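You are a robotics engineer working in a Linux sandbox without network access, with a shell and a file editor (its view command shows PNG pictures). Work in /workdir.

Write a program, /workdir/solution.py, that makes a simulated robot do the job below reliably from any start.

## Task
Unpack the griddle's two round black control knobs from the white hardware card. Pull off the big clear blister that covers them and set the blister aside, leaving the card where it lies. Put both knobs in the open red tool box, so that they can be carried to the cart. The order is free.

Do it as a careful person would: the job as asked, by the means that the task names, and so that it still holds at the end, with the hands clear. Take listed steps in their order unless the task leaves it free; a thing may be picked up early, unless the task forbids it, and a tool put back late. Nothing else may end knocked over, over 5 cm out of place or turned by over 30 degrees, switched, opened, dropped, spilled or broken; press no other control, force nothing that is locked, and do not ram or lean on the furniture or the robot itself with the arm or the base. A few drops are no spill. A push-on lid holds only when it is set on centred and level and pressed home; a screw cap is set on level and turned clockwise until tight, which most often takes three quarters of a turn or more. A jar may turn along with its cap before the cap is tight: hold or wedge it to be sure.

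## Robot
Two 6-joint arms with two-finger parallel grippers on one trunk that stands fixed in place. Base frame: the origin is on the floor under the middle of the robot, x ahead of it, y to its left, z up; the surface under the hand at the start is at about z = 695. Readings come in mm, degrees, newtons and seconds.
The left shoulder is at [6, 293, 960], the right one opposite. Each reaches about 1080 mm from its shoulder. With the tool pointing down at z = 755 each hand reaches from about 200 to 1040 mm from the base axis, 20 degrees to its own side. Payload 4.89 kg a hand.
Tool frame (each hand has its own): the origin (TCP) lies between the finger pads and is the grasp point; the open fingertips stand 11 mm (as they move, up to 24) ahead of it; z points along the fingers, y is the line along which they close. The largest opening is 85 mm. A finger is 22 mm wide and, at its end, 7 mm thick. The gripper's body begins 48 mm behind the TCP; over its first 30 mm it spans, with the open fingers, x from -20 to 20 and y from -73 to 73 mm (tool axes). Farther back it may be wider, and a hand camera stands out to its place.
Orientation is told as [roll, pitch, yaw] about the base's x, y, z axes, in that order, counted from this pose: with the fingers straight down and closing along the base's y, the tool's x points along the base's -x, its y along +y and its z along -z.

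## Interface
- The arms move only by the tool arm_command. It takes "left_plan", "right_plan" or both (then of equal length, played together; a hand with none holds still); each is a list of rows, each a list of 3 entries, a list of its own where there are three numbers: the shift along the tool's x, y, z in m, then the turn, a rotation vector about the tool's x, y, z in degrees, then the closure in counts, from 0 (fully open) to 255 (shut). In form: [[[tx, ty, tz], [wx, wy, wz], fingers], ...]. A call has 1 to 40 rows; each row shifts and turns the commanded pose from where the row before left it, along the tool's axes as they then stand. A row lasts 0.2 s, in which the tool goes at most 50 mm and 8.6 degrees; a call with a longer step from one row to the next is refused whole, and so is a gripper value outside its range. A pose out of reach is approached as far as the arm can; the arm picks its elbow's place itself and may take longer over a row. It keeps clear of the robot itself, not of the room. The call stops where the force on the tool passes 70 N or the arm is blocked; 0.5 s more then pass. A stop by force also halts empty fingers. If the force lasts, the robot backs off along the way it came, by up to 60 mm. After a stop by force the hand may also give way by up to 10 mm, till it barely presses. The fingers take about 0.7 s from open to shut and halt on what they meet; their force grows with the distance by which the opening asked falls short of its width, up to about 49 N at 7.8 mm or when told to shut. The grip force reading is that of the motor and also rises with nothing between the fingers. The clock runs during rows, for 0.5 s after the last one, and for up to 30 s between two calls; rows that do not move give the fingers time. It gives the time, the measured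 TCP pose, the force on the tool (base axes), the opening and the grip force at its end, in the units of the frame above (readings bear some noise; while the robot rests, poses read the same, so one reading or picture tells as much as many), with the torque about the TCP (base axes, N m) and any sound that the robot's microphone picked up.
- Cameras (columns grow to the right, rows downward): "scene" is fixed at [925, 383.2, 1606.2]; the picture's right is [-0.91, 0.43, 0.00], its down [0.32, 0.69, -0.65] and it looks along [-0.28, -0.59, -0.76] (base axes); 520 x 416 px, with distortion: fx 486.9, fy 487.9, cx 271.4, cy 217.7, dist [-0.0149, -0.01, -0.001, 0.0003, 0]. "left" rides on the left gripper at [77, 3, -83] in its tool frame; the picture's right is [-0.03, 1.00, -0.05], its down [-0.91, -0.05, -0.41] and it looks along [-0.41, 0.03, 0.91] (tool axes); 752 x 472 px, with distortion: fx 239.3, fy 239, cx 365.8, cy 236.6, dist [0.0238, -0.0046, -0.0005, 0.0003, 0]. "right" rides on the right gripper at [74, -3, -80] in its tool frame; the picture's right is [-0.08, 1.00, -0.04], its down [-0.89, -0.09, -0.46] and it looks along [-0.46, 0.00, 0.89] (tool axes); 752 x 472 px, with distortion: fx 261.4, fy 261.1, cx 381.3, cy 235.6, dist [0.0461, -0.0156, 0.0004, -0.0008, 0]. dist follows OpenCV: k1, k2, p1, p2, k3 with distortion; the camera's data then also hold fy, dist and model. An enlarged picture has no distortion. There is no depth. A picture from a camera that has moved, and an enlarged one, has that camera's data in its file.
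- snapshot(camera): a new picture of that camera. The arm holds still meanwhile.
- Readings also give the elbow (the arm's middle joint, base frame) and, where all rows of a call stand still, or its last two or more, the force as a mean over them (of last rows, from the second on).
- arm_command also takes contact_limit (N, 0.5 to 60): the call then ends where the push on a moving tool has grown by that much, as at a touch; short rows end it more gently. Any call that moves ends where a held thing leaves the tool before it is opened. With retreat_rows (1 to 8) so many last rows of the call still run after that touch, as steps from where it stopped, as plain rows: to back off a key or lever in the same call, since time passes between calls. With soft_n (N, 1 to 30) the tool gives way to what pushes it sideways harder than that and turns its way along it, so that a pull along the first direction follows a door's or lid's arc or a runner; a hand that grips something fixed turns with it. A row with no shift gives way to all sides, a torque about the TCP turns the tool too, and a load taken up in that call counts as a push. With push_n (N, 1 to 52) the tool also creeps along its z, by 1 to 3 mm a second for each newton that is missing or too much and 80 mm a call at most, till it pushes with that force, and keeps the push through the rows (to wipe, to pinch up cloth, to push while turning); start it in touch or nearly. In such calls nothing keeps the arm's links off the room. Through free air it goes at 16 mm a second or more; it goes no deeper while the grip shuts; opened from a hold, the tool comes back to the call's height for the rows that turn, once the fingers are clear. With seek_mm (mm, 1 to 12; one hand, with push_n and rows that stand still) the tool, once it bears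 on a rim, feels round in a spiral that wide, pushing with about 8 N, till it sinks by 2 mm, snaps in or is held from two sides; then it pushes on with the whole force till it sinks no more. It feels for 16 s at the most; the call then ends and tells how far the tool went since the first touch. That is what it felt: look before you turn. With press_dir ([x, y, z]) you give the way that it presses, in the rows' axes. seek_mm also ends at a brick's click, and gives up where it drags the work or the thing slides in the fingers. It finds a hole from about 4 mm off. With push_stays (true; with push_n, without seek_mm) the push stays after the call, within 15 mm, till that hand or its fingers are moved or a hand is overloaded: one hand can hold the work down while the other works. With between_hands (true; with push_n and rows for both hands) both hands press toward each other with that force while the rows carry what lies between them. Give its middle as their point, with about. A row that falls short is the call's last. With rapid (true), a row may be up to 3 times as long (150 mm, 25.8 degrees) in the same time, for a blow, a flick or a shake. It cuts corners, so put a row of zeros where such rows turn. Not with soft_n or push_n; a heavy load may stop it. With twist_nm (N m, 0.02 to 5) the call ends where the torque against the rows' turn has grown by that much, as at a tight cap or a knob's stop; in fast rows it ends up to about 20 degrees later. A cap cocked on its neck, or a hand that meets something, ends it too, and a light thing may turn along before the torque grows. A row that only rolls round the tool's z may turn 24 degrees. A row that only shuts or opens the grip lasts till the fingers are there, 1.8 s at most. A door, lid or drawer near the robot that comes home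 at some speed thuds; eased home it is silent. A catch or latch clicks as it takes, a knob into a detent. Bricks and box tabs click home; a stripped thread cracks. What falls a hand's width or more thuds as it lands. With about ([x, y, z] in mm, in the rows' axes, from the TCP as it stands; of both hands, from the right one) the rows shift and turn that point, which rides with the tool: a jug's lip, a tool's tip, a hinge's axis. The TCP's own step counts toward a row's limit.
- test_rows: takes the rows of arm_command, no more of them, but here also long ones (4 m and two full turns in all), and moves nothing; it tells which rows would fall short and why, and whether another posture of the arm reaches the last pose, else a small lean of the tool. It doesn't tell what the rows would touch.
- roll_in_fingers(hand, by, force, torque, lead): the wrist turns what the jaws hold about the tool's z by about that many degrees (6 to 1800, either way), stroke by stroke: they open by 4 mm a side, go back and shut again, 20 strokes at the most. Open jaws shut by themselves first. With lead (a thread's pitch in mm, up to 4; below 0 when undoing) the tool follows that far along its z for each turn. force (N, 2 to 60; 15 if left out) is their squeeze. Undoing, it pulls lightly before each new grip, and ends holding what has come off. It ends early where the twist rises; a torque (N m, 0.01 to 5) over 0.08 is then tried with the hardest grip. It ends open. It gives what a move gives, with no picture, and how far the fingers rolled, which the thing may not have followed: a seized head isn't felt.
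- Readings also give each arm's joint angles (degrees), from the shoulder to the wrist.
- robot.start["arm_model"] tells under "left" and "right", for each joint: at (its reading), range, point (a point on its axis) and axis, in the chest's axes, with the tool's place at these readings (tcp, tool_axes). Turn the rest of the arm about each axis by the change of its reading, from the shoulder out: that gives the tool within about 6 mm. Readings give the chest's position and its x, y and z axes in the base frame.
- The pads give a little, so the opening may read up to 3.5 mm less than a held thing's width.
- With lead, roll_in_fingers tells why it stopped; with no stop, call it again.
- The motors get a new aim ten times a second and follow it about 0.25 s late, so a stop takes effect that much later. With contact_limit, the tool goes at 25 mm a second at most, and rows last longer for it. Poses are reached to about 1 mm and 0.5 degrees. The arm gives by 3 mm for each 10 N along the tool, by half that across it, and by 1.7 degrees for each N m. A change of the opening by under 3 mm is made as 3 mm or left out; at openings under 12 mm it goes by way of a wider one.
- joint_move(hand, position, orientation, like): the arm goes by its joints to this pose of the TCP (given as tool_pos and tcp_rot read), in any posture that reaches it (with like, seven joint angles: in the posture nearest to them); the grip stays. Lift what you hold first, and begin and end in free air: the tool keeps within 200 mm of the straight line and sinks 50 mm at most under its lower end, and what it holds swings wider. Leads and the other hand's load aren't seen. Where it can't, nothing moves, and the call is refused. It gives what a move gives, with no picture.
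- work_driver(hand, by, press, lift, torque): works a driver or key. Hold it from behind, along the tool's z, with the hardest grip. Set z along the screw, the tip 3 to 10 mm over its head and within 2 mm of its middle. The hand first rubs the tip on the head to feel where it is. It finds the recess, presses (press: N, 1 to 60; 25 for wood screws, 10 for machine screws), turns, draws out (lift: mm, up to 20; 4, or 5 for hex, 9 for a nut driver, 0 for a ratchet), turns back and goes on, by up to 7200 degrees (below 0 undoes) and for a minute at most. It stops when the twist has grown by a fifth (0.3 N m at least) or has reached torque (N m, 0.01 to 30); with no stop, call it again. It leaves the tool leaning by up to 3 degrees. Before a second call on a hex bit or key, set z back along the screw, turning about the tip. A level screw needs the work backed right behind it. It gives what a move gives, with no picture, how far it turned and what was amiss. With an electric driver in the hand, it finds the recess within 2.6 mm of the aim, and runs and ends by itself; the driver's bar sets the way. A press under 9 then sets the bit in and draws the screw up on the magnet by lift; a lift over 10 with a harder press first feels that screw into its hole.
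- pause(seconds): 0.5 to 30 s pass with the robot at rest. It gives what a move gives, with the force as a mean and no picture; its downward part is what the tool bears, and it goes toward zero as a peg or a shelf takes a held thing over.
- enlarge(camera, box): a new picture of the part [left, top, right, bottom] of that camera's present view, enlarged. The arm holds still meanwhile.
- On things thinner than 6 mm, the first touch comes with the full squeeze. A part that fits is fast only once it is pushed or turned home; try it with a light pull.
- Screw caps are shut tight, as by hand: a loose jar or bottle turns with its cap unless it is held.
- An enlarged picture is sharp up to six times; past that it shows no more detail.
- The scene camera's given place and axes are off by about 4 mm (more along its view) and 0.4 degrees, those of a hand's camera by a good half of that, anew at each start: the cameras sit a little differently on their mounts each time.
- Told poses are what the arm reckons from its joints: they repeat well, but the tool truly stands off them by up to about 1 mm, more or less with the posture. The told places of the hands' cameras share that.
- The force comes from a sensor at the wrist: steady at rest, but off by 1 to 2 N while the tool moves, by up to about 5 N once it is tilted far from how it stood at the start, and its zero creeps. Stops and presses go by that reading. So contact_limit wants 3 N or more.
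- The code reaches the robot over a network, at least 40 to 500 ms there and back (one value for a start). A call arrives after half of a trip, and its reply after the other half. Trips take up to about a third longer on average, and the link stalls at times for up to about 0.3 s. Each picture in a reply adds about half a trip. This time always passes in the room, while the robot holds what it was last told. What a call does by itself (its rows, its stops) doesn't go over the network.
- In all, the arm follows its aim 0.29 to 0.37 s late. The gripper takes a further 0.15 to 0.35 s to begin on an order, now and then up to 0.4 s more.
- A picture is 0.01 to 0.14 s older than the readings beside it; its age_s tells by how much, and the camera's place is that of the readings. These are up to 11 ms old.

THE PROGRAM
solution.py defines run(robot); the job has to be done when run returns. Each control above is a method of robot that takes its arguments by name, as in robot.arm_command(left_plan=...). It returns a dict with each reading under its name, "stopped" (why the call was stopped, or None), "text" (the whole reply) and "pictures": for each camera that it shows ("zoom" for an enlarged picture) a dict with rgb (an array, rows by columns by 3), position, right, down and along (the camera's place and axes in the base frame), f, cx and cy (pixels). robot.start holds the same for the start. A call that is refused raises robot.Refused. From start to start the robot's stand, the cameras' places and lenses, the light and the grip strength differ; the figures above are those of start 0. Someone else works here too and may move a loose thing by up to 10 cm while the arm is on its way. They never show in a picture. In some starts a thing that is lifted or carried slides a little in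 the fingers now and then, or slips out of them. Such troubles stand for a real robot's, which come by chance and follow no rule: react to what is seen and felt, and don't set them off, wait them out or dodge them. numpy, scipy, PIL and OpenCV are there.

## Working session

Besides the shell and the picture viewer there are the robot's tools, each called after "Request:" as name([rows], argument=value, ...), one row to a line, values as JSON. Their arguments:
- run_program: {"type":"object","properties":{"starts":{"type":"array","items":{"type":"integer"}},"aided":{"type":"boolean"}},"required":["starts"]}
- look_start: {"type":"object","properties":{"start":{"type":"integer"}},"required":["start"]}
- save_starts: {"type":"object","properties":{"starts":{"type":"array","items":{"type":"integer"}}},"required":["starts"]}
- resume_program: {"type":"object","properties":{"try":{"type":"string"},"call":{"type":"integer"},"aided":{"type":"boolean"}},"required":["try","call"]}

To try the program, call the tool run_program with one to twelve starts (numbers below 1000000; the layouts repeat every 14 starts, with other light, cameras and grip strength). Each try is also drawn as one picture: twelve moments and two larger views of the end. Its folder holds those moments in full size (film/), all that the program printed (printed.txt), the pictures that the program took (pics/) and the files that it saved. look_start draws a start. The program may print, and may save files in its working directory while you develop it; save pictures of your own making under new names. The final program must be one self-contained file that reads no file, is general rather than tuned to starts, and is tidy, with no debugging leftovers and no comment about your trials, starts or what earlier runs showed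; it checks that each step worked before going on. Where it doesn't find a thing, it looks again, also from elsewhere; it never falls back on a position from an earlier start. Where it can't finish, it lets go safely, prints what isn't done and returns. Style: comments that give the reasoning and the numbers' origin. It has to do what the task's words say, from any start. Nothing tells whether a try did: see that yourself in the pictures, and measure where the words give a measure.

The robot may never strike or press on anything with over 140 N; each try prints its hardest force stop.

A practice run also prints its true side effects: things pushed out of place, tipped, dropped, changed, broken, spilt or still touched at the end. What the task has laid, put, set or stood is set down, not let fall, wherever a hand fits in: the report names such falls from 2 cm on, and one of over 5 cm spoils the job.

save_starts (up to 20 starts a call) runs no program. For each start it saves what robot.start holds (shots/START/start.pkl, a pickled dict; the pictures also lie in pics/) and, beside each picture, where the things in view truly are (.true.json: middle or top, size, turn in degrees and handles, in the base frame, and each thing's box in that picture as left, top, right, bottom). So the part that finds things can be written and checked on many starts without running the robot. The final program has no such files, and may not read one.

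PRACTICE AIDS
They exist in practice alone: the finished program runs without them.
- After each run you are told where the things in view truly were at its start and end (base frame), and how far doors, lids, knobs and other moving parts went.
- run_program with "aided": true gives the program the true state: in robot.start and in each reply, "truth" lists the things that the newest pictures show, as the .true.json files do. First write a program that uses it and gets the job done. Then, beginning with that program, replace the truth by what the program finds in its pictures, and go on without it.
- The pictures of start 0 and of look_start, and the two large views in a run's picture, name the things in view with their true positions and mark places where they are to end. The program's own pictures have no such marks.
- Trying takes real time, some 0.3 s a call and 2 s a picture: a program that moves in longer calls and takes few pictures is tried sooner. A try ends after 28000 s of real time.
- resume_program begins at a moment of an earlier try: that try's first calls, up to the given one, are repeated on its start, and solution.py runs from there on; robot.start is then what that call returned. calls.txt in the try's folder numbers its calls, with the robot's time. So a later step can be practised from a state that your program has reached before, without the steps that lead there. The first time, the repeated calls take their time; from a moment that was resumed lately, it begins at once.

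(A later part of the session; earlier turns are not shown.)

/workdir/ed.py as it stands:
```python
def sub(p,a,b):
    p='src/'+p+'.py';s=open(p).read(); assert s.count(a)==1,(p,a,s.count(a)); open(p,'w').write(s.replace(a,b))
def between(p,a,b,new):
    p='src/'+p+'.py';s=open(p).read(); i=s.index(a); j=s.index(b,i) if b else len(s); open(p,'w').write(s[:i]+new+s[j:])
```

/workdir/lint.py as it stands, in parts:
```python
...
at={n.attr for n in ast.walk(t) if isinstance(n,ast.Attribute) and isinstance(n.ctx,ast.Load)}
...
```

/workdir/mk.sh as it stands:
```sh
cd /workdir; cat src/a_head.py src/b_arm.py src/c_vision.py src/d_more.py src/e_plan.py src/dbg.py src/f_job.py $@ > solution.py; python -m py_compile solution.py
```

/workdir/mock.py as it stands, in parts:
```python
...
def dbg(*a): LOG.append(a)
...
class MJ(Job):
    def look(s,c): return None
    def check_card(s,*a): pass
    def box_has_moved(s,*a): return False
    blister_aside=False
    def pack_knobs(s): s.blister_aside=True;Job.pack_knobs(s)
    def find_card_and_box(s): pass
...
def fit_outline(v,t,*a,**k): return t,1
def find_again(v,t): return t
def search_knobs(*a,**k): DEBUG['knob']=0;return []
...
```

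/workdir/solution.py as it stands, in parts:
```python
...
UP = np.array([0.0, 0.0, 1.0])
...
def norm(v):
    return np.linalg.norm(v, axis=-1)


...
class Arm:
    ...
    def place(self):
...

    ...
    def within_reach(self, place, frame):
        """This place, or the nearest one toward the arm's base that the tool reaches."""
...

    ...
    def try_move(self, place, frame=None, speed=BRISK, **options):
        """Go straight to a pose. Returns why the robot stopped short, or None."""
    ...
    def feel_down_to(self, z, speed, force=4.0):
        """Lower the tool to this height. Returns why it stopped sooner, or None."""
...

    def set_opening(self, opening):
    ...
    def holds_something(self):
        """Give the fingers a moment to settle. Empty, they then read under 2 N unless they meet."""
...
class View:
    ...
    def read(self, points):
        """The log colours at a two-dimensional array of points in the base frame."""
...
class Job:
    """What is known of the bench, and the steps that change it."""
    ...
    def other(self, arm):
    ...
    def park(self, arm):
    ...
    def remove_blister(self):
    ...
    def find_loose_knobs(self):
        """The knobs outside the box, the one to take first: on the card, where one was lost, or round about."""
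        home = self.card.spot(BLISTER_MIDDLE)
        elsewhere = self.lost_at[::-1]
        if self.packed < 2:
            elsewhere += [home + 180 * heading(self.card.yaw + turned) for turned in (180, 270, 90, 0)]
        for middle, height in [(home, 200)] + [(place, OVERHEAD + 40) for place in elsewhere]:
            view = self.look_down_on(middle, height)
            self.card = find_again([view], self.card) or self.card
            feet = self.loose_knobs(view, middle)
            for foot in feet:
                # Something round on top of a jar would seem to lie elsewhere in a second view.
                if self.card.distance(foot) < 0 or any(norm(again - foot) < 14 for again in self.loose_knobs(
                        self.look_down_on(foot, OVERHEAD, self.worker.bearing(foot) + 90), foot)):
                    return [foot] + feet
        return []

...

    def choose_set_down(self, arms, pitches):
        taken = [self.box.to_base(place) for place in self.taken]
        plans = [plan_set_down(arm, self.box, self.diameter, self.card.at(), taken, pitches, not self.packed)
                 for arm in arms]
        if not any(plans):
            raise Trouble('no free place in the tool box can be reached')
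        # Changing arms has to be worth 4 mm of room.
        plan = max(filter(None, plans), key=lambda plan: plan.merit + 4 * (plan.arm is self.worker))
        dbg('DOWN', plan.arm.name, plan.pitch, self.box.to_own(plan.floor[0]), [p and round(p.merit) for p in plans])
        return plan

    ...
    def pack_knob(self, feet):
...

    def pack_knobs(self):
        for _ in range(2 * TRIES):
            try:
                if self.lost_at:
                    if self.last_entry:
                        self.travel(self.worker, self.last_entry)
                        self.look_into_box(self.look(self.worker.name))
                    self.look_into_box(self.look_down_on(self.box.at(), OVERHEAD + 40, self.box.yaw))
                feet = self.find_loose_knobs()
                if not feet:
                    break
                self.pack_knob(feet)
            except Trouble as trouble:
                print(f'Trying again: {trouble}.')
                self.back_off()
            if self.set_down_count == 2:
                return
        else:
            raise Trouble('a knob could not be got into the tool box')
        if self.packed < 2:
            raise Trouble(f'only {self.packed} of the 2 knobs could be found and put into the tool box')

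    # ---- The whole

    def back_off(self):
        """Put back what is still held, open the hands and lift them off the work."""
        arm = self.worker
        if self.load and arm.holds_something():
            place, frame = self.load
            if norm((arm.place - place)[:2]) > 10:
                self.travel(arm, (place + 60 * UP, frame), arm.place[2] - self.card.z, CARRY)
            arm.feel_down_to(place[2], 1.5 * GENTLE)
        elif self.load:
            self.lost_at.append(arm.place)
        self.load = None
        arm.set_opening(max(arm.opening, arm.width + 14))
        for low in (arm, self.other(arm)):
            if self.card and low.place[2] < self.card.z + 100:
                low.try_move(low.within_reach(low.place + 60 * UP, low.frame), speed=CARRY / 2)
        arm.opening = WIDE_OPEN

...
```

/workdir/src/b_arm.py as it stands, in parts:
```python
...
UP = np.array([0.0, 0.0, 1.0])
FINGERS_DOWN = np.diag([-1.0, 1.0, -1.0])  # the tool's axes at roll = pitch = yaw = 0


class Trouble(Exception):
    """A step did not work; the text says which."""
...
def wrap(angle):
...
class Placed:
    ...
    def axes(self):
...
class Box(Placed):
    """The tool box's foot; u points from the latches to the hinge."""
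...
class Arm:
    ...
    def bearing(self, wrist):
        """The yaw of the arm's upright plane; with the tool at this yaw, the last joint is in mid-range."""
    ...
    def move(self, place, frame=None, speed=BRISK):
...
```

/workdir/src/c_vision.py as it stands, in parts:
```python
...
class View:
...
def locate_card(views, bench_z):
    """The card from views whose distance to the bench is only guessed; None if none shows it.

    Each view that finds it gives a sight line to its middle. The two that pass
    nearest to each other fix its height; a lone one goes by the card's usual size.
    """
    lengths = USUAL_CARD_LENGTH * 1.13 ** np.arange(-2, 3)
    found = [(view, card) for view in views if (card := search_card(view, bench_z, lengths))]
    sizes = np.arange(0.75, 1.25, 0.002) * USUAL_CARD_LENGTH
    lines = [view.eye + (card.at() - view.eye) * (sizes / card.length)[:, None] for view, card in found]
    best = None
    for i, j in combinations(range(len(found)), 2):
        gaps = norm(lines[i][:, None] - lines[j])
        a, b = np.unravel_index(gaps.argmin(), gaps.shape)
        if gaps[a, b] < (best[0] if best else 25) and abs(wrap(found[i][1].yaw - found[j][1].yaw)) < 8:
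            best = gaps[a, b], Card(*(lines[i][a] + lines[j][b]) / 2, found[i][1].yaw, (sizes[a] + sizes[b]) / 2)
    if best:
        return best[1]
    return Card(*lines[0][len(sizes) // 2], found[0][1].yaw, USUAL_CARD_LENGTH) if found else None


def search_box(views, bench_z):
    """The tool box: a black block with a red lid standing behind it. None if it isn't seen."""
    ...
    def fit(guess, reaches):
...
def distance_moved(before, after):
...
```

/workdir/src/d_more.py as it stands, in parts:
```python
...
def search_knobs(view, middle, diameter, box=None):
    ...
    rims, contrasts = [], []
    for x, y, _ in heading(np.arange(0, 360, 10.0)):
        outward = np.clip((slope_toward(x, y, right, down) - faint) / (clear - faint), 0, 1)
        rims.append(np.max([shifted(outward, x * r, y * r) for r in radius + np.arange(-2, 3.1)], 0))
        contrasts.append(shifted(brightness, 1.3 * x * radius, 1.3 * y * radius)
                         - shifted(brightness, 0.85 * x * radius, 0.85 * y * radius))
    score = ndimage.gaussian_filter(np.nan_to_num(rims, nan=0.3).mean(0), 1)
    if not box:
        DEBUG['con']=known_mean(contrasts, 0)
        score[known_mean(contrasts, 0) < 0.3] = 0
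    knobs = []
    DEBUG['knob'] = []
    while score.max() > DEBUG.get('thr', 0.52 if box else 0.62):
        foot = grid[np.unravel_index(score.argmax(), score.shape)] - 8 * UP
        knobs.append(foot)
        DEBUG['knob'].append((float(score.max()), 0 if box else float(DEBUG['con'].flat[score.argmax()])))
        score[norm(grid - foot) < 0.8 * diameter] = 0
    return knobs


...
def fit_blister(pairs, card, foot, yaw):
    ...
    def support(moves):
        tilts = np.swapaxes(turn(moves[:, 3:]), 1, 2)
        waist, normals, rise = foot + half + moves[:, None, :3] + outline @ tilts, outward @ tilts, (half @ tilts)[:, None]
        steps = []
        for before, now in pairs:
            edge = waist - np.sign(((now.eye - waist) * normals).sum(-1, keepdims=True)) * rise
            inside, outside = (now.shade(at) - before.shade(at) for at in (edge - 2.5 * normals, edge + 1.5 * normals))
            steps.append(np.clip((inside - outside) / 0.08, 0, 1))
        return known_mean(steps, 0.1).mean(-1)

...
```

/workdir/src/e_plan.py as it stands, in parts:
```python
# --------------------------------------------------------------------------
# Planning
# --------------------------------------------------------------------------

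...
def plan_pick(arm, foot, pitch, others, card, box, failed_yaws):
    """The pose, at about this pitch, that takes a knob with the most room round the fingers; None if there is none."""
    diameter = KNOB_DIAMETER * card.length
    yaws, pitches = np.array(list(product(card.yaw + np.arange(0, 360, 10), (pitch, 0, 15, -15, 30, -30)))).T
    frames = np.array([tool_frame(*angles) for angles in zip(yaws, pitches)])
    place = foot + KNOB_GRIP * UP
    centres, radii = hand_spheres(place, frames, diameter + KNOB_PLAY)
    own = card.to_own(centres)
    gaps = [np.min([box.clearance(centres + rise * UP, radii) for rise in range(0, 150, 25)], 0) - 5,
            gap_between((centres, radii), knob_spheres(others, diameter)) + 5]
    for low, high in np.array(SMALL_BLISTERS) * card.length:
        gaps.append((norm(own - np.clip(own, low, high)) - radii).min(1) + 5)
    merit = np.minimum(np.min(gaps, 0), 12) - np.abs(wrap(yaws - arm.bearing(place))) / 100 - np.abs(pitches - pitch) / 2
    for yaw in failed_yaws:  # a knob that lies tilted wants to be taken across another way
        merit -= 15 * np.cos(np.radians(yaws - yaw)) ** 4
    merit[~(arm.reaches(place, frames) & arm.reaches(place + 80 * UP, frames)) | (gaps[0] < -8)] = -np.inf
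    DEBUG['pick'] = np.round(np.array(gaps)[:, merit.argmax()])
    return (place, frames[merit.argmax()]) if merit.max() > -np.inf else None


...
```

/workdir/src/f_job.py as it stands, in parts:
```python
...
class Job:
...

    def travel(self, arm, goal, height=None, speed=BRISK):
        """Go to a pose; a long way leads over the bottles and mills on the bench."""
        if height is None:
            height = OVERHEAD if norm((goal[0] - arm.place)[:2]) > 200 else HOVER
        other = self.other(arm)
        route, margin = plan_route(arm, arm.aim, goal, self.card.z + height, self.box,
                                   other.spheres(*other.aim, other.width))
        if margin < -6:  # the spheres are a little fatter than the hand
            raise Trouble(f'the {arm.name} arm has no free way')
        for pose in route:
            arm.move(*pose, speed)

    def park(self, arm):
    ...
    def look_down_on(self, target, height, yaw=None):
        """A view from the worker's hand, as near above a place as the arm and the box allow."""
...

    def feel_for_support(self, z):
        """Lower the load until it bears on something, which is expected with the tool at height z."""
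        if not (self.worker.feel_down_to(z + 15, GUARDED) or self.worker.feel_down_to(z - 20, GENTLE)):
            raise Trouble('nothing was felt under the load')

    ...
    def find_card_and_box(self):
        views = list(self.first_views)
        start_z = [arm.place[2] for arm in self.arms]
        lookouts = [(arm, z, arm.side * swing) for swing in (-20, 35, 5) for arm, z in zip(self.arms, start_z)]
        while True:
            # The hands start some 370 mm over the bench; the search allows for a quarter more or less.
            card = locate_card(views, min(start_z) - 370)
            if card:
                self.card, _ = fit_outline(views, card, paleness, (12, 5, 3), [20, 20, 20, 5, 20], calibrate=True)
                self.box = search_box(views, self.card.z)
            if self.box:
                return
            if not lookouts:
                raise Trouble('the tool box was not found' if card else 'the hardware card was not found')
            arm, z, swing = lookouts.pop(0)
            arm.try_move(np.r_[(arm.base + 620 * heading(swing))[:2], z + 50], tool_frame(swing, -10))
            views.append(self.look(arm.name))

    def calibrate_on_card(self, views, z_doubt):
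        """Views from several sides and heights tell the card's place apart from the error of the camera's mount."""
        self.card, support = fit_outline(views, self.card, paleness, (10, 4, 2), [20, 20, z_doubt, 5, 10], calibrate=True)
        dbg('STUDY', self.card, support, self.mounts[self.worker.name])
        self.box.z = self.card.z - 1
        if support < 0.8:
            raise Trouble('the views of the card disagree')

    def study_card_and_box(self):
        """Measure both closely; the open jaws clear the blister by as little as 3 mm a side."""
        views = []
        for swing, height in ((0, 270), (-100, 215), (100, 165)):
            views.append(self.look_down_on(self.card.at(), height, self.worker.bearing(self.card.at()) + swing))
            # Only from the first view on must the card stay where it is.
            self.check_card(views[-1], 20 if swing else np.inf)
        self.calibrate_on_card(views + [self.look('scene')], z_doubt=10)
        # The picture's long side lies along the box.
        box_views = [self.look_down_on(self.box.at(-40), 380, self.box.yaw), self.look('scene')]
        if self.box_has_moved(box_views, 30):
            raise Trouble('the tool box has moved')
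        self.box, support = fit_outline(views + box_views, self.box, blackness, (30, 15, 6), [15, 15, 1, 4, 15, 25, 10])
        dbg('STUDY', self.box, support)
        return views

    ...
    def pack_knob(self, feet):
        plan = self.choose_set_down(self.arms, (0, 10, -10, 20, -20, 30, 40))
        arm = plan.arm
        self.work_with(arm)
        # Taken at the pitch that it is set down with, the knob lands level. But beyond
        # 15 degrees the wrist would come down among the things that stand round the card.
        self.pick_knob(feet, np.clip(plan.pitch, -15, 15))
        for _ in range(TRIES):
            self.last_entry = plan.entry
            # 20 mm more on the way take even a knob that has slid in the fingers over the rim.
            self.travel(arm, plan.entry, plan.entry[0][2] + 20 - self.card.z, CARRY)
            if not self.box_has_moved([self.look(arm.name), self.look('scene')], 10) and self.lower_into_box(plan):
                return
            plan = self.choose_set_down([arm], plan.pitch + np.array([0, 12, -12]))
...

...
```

```bash
cd /workdir && cat > src/a_head.py <<'E'
"""Unpack the griddle's two control knobs from their card into the tool box.

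1. Find the card and the box by their outlines, and measure them from close by.
2. One hand holds the card down while the other pulls the big blister straight
   up and sets it on bare bench.
3. Each knob is taken by its skirt and lowered into the box until the floor is felt.

Every step is checked by force, grip or picture. After a failed one the hand puts
back what it holds, looks again and goes on from what it finds.

Lengths are in mm, angles in degrees, forces in N, speeds in mm a second. A pose
is a pair: the TCP's place, and a matrix whose columns are the tool's axes.
"""
from contextlib import suppress
from dataclasses import astuple, dataclass, replace
from itertools import combinations, product

import cv2
import numpy as np
from scipy import ndimage
from scipy.optimize import least_squares
from scipy.spatial.transform import Rotation

# The things' usual sizes only seed the searches; the true ones are measured in the pictures.
USUAL_CARD_LENGTH = 228.0
USUAL_BOX = (210.0, 410.0, 124.0)  # width, length and height of the body
LID_BEHIND = 55  # the open lid's middle plane, behind the hinge
BOX_FLOOR = 4  # its top, over the bench

# The card's layout, as it shows from above. It is counted in card lengths from
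# the card's middle, so that it scales with the card.
CARD_WIDTH = 0.808
BLISTER_MIDDLE = (-0.306, 0.06)
BLISTER_WIDTH, BLISTER_LENGTH = 0.322, 0.63
KNOB_DIAMETER = 0.258
HOLD_MIDDLE = (0.10, 0.226)  # a low, empty blister near the big one ...
HOLD_SPAN = 0.228  # ... with a lane of bare card on either side, so far apart
SMALL_BLISTERS = (  # opposite corners of the blocks that they fill
    ((-0.06, -0.34, 0), (0.46, 0.32, 0.09)),
    ((0.24, -0.34, 0), (0.46, 0.32, 0.13)),
    ((-0.14, -0.34, 0), (0.10, -0.225, 0.05)))

# Heights over the card. The blister is about 46 mm high, a knob 40.
BLISTER_SHOULDER = 36  # where its wall bends over into the top
BLISTER_GRIP = 39  # of the TCP: the pads then reach half way down the wall
BLISTER_LIFT = 60  # takes its foot 20 mm over the knobs
KNOB_GRIP = 24  # of the TCP: the fingertips, 22 mm ahead, just clear the card
HOVER = 170  # the fingers clear the box's rim
OVERHEAD = 280  # they clear bottles and mills too, which are up to 240 mm tall

WIDE_OPEN = 85.3  # the opening at 0 counts; it falls evenly to nothing at 255
LIGHT_SQUEEZE = 4  # asked under the blister's width: about half the full force, for it is thin
KNOB_PLAY = 16  # the jaws open by so much more than a knob is wide
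HOLD_LEAN = 33  # takes the holding wrist out of the pulling hand's way
SPARE_STRETCH = 6  # the arm model's stated error

BRISK = 220  # a little under the 50 mm that a row may have
CARRY = 130
GUARDED = 25  # the most that the robot does with a contact limit
GENTLE = 10  # a stop acts 0.3 s late, so this overshoots by 3 mm

GRAIN = 12  # grey levels added before the logarithm, so that noise on black makes no edges
TRIES = 4
DEBUG = {}


E
python - <<'E'
from ed import *
sub('b_arm',"FINGERS_DOWN = np.diag([-1.0, 1.0, -1.0])  # the tool's axes at roll = pitch = yaw = 0\n","FINGERS_DOWN = np.diag([-1.0, 1.0, -1.0])  # the tool's axes at roll = pitch = yaw = 0\nCORNER_SIGNS = ((-1, -1), (1, -1), (1, 1), (-1, 1))\n")
sub('d_more',"""    while score.max() > DEBUG.get('thr', 0.52 if box else 0.62):""","""    # The score is the share of the circle that shows; black on black, less of it does.
    while score.max() > (0.52 if box else 0.62):""")
sub('d_more',"DEBUG['con']=known_mean","DEBUG['con'] = known_mean")
sub('d_more',"""        waist, normals, rise = foot + half + moves[:, None, :3] + outline @ tilts, outward @ tilts, (half @ tilts)[:, None]
""","""        waist = foot + half + moves[:, None, :3] + outline @ tilts
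        normals, rise = outward @ tilts, (half @ tilts)[:, None]
""")
sub('e_plan',"""    merit = np.minimum(np.min(gaps, 0), 12) - np.abs(wrap(yaws - arm.bearing(place))) / 100 - np.abs(pitches - pitch) / 2
""","""    turned = np.abs(wrap(yaws - arm.bearing(place)))
    merit = np.minimum(np.min(gaps, 0), 12) - np.abs(pitches - pitch) / 2 - turned / 100
""")
sub('e_plan',"""# Planning
""","""# Planning. A plan's merit is counted in mm of room, up to as much as is of any
# use, less small charges for leaning, turning and long ways.
""")
sub('c_vision',"(best[0] if best else 25)","(best[0] if best else 35)")
sub('c_vision',"""        if gaps[a, b] < (best""","""        # The mounts' errors keep two true lines up to 35 mm apart.
        if gaps[a, b] < (best""")
sub('f_job',"""    def travel(self, arm, goal, height=None, speed=BRISK):""","""    def travel(self, arm, goal, height=None):""")
sub('f_job',"""            arm.move(*pose, speed)
""","""            arm.move(*pose, CARRY if self.load and arm is self.worker else BRISK)
""")
sub('f_job',"plan.entry[0][2] + 20 - self.card.z, CARRY)","plan.entry[0][2] + 20 - self.card.z)")
between('f_job','    def box_has_moved','    def feel_for_support','''    def view_box(self):
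        """From over the box's front, with the picture's long side along it, and from the scene camera."""
        return [self.look_down_on(self.box.at(-40), 380, self.box.yaw), self.look('scene')]

    def box_has_moved(self, views, tolerance):
        """Take the box's new place if it has been moved, and tell whether it has."""
        pose = self.worker.aim
        found = find_again(views, self.box) or find_again(self.view_box(), self.box)
        dbg('box', found, DEBUG['again'], found and distance_moved(self.box, found))
        if not found:
            raise Trouble('the tool box is not to be seen')
        moved = distance_moved(self.box, found) > tolerance
        if moved:
            self.box = found
        elif self.worker.aim is not pose:
            self.travel(self.worker, pose)
        return moved

''')
sub('f_job',"""                self.card, _ = fit_outline(views, card, paleness, (12, 5, 3), [20, 20, 20, 5, 20], calibrate=True)
""","""                self.card, _ = fit_outline(views, card, paleness, (35, 14, 5, 3), [20, 20, 20, 5, 20], calibrate=True)
""")
sub('f_job',"""        self.card, support = fit_outline(views, self.card, paleness, (10, 4, 2), [20, 20, z_doubt, 5, 10], calibrate=True)
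""","""        doubt = [20, 20, z_doubt, 5, 10]
        self.card, support = fit_outline(views, self.card, paleness, (25, 10, 4, 2), doubt, calibrate=True)
""")
between('f_job',"        # The picture's long side lies along the box.\n        box_views","        dbg('STUDY', self.box","""        box_views = self.view_box()
        if self.box_has_moved(box_views, 30):
            raise Trouble('the tool box has moved')
        # From afar, one end may have been taken at a wrong edge; so other guesses are tried as well.
        guesses = self.box, Box(*astuple(self.box)[:4], *USUAL_BOX), search_box(box_views, self.box.z)
        fits = [fit_outline(views + box_views, guess, blackness, (40, 25, 12, 6), [30, 30, 1, 8, 25, 35, 12])
                for guess in guesses if guess]
        self.box, _ = max(fits, key=lambda fit: fit[1])
""")
sub('f_job',"dbg('STUDY', self.box, support)","dbg('STUDY', self.box, [fit[1] for fit in fits])")
E
grep -n "look_into_box\|last_entry" src/*.py mock.py; cat mock.py | head -70; cat lint.py
```

```text
src/f_job.py:23:        self.last_entry = None
src/f_job.py:51:        self.worker, self.last_entry = arm, None
src/f_job.py:316:    def look_into_box(self, view):
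src/f_job.py:400:            self.last_entry = plan.entry
src/f_job.py:412:                    if self.last_entry:
src/f_job.py:413:                        self.travel(self.worker, self.last_entry)
src/f_job.py:414:                        self.look_into_box(self.look(self.worker.name))
src/f_job.py:415:                    self.look_into_box(self.look_down_on(self.box.at(), OVERHEAD + 40, self.box.yaw))
src/x_drop.py:17:    if s.load and goal is s.last_entry:
from dv import *
from t9 import rbox
import os,collections,traceback
LOG=[]
def dbg(*a): LOG.append(a)
exec(open('src/f_job.py').read())
class Rb:
    class Refused(Exception): pass
    def __init__(s,st):
        s.start=dict(st,pictures={});s.P={}
        for h in('left','right'): s.P[h]=[np.array(st[h+'_tool_pos'],float),Rotation.from_euler('xyz',st[h+'_tcp_rot'],degrees=True).as_matrix()@FINGERS_DOWN]
        s.t=0
    def arm_command(s,contact_limit=None,**kw):
        (k,plan),=kw.items();h=k[:-5];P=s.P[h];J=s.job;arm=J.arms[h=='right'];stop=None
        for sh,w,c in plan:
            assert norm(sh)<=.05 and norm(w)<=8.6,(sh,w)
            d=P[1]@np.array(sh)*1000;P[0]=P[0]+d;P[1]=P[1]@turn(w);s.t+=.2
            sp=arm.posture(*P)[0]
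            o=J.other(arm);me=arm.spheres(*P,arm.width);ot=o.spheres(*s.P[o.name],o.width)
            for n,v in(('spare',sp),('box',J.box.clearance(*me)),('gap',gap_between(me,ot))):
                if v<min(s.m.get(n,99),5): s.m['@'+n]='/'.join(f.name for f in traceback.extract_stack()[3:-3] if f.name not in('move','try_move'))+str(int(np.argmin([J.box.clearance(me[0][i:i+1],me[1][i:i+1]) for i in range(len(me[1]))])) if n=='box' else '')
                s.m[n]=min(s.m.get(n,99),round(float(v)))
            if contact_limit and d[2]<0:
                lev=J.card.z+(24 if arm is not J.worker else -99 if not J.load else 28 if J.blister_aside else 39)
                if P[0][2]<lev: stop='touch';break
        w=85.3*(1-c/255)
        if arm is J.worker:
            if c==255: w=55
            elif not J.blister_aside and c>0: w=max(w,.322*J.card.length)
        s.t+=.8
        return {h+'_tool_pos':P[0],h+'_tcp_rot':Rotation.from_matrix(P[1]@FINGERS_DOWN).as_euler('xyz',degrees=True),h+'_grip_width':w,h+'_grip_force':30*(w>85.3*(1-c/255)+1),'stopped':stop,'text':''}
DEBUG['aside']=0
class MJ(Job):
    def look(s,c): return None
    def check_card(s,*a): pass
    def box_has_moved(s,*a): return False
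    blister_aside=False
    def pack_knobs(s): s.blister_aside=True;Job.pack_knobs(s)
    def find_card_and_box(s): pass
    def loose_knobs(s,*a): return [s.card.spot((-.306,v)) for v in(.21,-.09)][::s.order][s.set_down_count:]
def fit_outline(v,t,*a,**k): return t,1
def find_again(v,t): return t
def search_knobs(*a,**k): DEBUG['knob']=0;return []
def search_blister(*a,**k): return Placed(*CUR.aside[0],0)
def map_room(v,card,box):
    def f(m):
        def g(p):
            o=CARD0.to_own(p);c=(np.abs(card.to_own(p)[...,:2])-np.array([1,CARD_WIDTH])*card.length/2).max(-1)
            b=(np.abs(box.to_own(p)[...,:2])-np.array([box.width,box.length])/2).max(-1)
            d=np.minimum(np.minimum(175-o[...,0],o[...,1]+350),np.minimum(np.minimum(o[...,0]+200,130-o[...,1]),b))-6
            return np.maximum(np.minimum(d,c-6) if m else d,0)
        return g
    return f(0),f(1)
if __name__=='__main__':
  A,B,amp=int(sys.argv[1]),int(sys.argv[2]),float(sys.argv[3]);C=collections.Counter()
  for n in (range(A,B) if 'ONLY' not in os.environ else eval(os.environ['ONLY'])):
    s=n%14;r=np.random.default_rng(n);st=start(s);T=truth(s);b=rbox(T);c=tcard(T);LOG.clear()
    F=Placed(*(c.at()+amp*r.uniform(-1,1,3)*[30,40,0]),c.yaw+amp*r.uniform(-8,8));F.z=r.uniform(690,810) if amp else c.z
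    b.x,b.y,b.z=F.to_base(c.to_own(b.at())+amp*r.uniform(-15,15,3)*[1,1,0]);b.yaw+=F.yaw-c.yaw;c=Card(*astuple(F),c.length);CARD0=replace(c)
    if len(sys.argv)>4:
        th=c if sys.argv[4]=='card' else b;x,y=th.x,th.y
        while 1:
            th.x,th.y=np.array([x,y])+r.uniform(30,100)*heading(r.uniform(0,360))[:2]
            if not any(b.contains(p,-25) for p in c.corners()) and (np.abs(c.to_own(b.corners())[:,:2])-[c.length/2,c.length*.4]).max(1).min()>25 and CARD0.to_own(c.at())[0]<60: break
    R=Rb(st);R.m={};J=CUR=MJ(R);R.job=J;J.card,J.box=c,b;J.order=r.choice([1,-1]);t=time.time()
    def bo(): raise
    J.back_off=bo
    try: J.do();res='ok'
    except Trouble as e: res=str(e)
    C[res]+=1
import ast,builtins,sys,symtable
src=open('solution.py').read();t=ast.parse(src);top=symtable.symtable(src,'s','exec')
G={s.get_name() for s in top.get_symbols() if s.is_assigned() or s.is_imported() or s.is_namespace()};used=set()
def walk(tb):
    for s in tb.get_symbols():
        n=s.get_name()
        if s.is_referenced() and (s.is_global() or tb is top):
            used.add(n)
            if n not in G and not hasattr(builtins,n): print('undefined',n,tb.get_name())
    for c in tb.get_children(): walk(c)
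walk(top);print('unused globals',G-used-{'run'})
defs={n.name for n in ast.walk(t) if isinstance(n,ast.FunctionDef)}|{n.attr for n in ast.walk(t) if isinstance(n,ast.Attribute) and isinstance(n.ctx,ast.Store)}|{n.target.id for n in ast.walk(t) if isinstance(n,ast.AnnAssign)}
import numpy as np,cv2;from scipy import ndimage;from scipy.spatial.transform import Rotation
known=set().union(*map(dir,(np,np.ndarray,np.linalg,np.random,np.random.Generator,cv2,ndimage,Rotation,list,dict,str)))
at={n.attr for n in ast.walk(t) if isinstance(n,ast.Attribute) and isinstance(n.ctx,ast.Load)}
print('unknown attrs',at-defs-known);print('unused attrs',defs-at-used-{n.id for n in ast.walk(t) if isinstance(n,ast.Name)})
print('long',[i+1 for i,l in enumerate(src.split('\n')) if len(l)>120][:20])
```

```bash
cd /workdir && python - <<'E'
from ed import *
sub('f_job',"""        elsewhere = self.lost_at[::-1]
""","""        elsewhere = self.lost_at[::-1] if self.set_down_count < 2 else []
""")
between('f_job',"    def look_into_box","    def choose_set_down",'''    def note_knobs_in_box(self, view):
        """Tell whether every knob that was set down or lost shows in the box."""
        self.box_has_moved([view, self.look('scene')], 10)
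        at_most = min(self.set_down_count + len(self.lost_at), 2)
        feet = search_knobs(view, self.box.at(0, 0, BOX_FLOOR), self.diameter, self.box)[:at_most]
        dbg('in box', np.round(feet, 1).tolist(), DEBUG['knob'])
        self.taken += map(self.box.to_own, feet)
        self.seen_in_box = max(self.seen_in_box, len(feet))
        return len(feet) == at_most

    def look_into_box(self):
        """First from just over the rim, where the hand last went in; then from higher up."""
        if self.last_entry:
            self.travel(self.worker, self.last_entry)
            if self.note_knobs_in_box(self.look(self.worker.name)):
                return
        self.note_knobs_in_box(self.look_down_on(self.box.at(), OVERHEAD + 40, self.box.yaw))

''')
between('f_job',"    def pack_knobs",None,'''    def pack_knobs(self):
        for _ in range(3 * TRIES):
            try:
                # A lost knob may have fallen into the box; at the end, both should show there.
                if self.lost_at or self.set_down_count == 2:
                    self.look_into_box()
                if self.set_down_count == self.seen_in_box == 2 or not (feet := self.find_loose_knobs()):
                    break
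                self.pack_knob(feet)
            except Trouble as trouble:
                print(f'Trying again: {trouble}.')
                self.back_off()
        else:
            raise Trouble('a knob could not be got into the tool box')
        if self.packed < 2:
            raise Trouble(f'only {self.packed} of the 2 knobs could be found and put into the tool box')

    # ---- The whole

    def put_back(self):
        """Lower the load where it was taken up or, if the way there is barred, where the hand is."""
        arm, (place, frame) = self.worker, self.load
        if norm((arm.place - place)[:2]) > 10:
            with suppress(Trouble):
                self.travel(arm, (place + 60 * UP, frame), arm.place[2] - self.card.z)
        if arm.holds_something():
            arm.feel_down_to(place[2], 1.5 * GENTLE)

    def back_off(self):
        """Put back what is still held, open the hand and lift both off the work."""
        arm = self.worker
        if self.load and arm.holds_something():
            self.put_back()
        if self.load and not arm.holds_something():
            self.lost_at.append(arm.place)
        self.load = None
        arm.set_opening(max(arm.opening, arm.width + 14))
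        for low in (arm, self.other(arm)):
            if self.card and low.place[2] < self.card.z + 100:
                low.try_move(low.within_reach(low.place + 60 * UP, low.frame), speed=CARRY / 2)
        arm.opening = WIDE_OPEN

    def do(self):
        self.find_card_and_box()
        self.remove_blister()
        self.lost_at = []
        self.pack_knobs()
        self.park(self.worker)


def run(robot):
    job = Job(robot)
    try:
        job.do()
        print('Done: the blister lies aside and both knobs are in the tool box.')
    except Trouble as trouble:
        print(f'Not done: {trouble}.')
        with suppress(Trouble):
            job.back_off()
''')
E
cat > final.py <<'E'
import re
s=''.join(open(f'src/{n}.py').read().strip('\n')+'\n\n\n' for n in('a_head','b_arm','c_vision','d_more','e_plan','f_job')).rstrip('\n')+'\n'
s=''.join(l for l in s.splitlines(True) if not re.match(r'\s*(dbg\(|DEBUG\b)',l))
assert 'dbg' not in s and 'DEBUG' not in s and 'TRUTH' not in s
open('solution.py','w').write(s)
E
python final.py && python lint.py && sh mk.sh && python lint.py; cat src/x_drop.py; export OMP_NUM_THREADS=1; (python mock.py 0 7 0 > o0.txt & python mock.py 7 14 0 > o1.txt; wait); cut -c1-200 o0.txt o1.txt
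```

```text
unused globals set()
unknown attrs {'start', 'Refused'}
unused attrs {'run', '__init__'}
long []
unused globals set()
unknown attrs {'Refused', 'start'}
unused attrs {'run', '__init__'}
long [1116, 1117, 1120]

# dev: let go of the load part way, to practise the recovery
_S={};_run=run
def run(robot):
    _S['r']=np.random.default_rng(int(abs(robot.start['left_tool_pos'][0]*10)+abs(robot.start['right_tool_pos'][1]*10)));_S['n']=_S['k']=0
    _run(robot)
_cb=Job.carry_blister_aside
def _carry(s):
    _S['n']+=1
    if _S['n']>1: return _cb(s)
    arm=s.worker;w=arm.way(arm.aim,(s.card.at(0,0,99),s.aside[1]),25);f=_S['r'].uniform(0,1)**2
    arm.move(*w[int(f*len(w))],CARRY);arm.set_opening(WIDE_OPEN);dbg('DROP',f)
    raise Trouble('test drop')
Job.carry_blister_aside=_carry
_tr=Job.travel
def _travel(s,arm,goal,height=None,speed=BRISK):
    if s.load and goal is s.last_entry:
        _S['k']+=1
        if _S['k'] in (1,3):
            f=_S['r'].uniform(-.2,1);a=arm.aim
            if f>0:
                arm.rise_to(goal[0][2]);w=arm.way(arm.aim,goal,25);arm.move(*w[int(f*len(w))],CARRY)
            arm.set_opening(WIDE_OPEN);dbg('DROP k',f);raise Trouble('test drop')
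    _tr(s,arm,goal,height,speed)
Job.travel=_travelTraceback (most recent call last):
  File "/workdir/mock.py", line 68, in <module>
    try: J.do();res='ok'
         ~~~~^^
  File "<string>", line 461, in do
  File "<string>", line 272, in remove_blister
  File "<string>", line 212, in pull_blister_off
  File "<string>", line 166, in prepare_pull
  File "<string>", line 153, in study_card_and_box
  File "<string>", line 663, in search_box
AttributeError: 'NoneType' object has no attribute 'read'
Traceback (most recent call last):
  File "/workdir/mock.py", line 68, in <module>
    try: J.do();res='ok'
         ~~~~^^
  File "<string>", line 461, in do
  File "<string>", line 272, in remove_blister
  File "<string>", line 212, in pull_blister_off
  File "<string>", line 166, in prepare_pull
  File "<string>", line 153, in study_card_and_box
  File "<string>", line 663, in search_box
AttributeError: 'NoneType' object has no attribute 'read'
```

```bash
cd /workdir && sed -i 's/^def find_again(v,t): return t/def find_again(v,t): return t\ndef search_box(*a): return None/' mock.py && sed -i 's/,height=None,speed=BRISK)/,height=None)/; s/_tr(s,arm,goal,height,speed)/_tr(s,arm,goal,height)/' src/x_drop.py; export OMP_NUM_THREADS=1; (python mock.py 0 7 0 > o0.txt & python mock.py 7 14 0 > o1.txt; wait); cut -c1-200 o0.txt o1.txt; sh mk.sh
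```

```text
0 0 ok {'spare': 6, 'box': 21, 'gap': 12} [('right', 90, 0, 0)] [('r', 10, [-12, 21]), ('r', 0, [None, 21])] 205 3.8
1 1 ok {'spare': 13, 'box': 25, 'gap': 10} [('left', 90, 20, 0)] [('l', 0, [25, None]), ('l', 0, [25, None])] 206 7.1
2 2 ok {'spare': 6, 'box': 19, 'gap': 20} [('right', 90, 0, 0)] [('r', 30, [-4, 13]), ('r', 30, [-1, 14])] 209 3.0
3 3 ok {'spare': 12, 'box': 12, 'gap': 26} [('right', 90, 0, 0)] [('r', 20, [None, 10]), ('r', 30, [None, 6])] 205 2.7
4 4 ok {'spare': 6, 'box': 16, 'gap': 23} [('right', 90, 0, 0)] [('l', 30, [13, None]), ('l', 10, [13, None])] 211 2.8
5 5 ok {'spare': 61, 'box': 31, 'gap': 17} [('right', 90, 0, 0)] [('r', 0, [None, 25]), ('r', 0, [None, 25])] 210 4.8
6 6 ok {'spare': 35, 'box': 15, 'gap': 18} [('left', 90, 0, 0)] [('l', 0, [24, None]), ('l', 10, [23, None])] 211 5.1
Counter({'ok': 7})
7 7 ok {'spare': 11, 'box': 20, 'gap': 18} [('right', 90, 0, 0)] [('r', -10, [13, 23]), ('r', 10, [12, 23])] 209 3.6
8 8 ok {'spare': 10, 'box': 18, 'gap': 24} [('right', -90, 0, 0)] [('l', 0, [20, 7]), ('l', 30, [18, 4])] 211 3.2
9 9 ok {'spare': 13, 'box': 28, 'gap': 21} [('left', 90, 0, 0)] [('l', 0, [24, None]), ('l', 10, [23, None])] 207 5.0
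10 10 ok {'spare': 12, 'box': 16, 'gap': 16} [('right', -90, 0, 0)] [('r', 20, [14, 11]), ('l', 0, [15, 10])] 212 3.0
11 11 ok {'spare': 7, 'box': 18, 'gap': 12} [('right', 90, 0, 0)] [('r', 10, [14, 17]), ('r', 30, [12, 15])] 210 3.4
12 12 ok {'spare': 18, 'box': 23, 'gap': 18} [('left', 90, 0, 0)] [('l', 0, [22, None]), ('l', 20, [22, None])] 211 5.9
13 13 ok {'spare': 14, 'box': 25, 'gap': 17} [('left', 90, 0, 0)] [('l', 0, [24, None]), ('l', 10, [23, None])] 208 5.4
Counter({'ok': 7})
```

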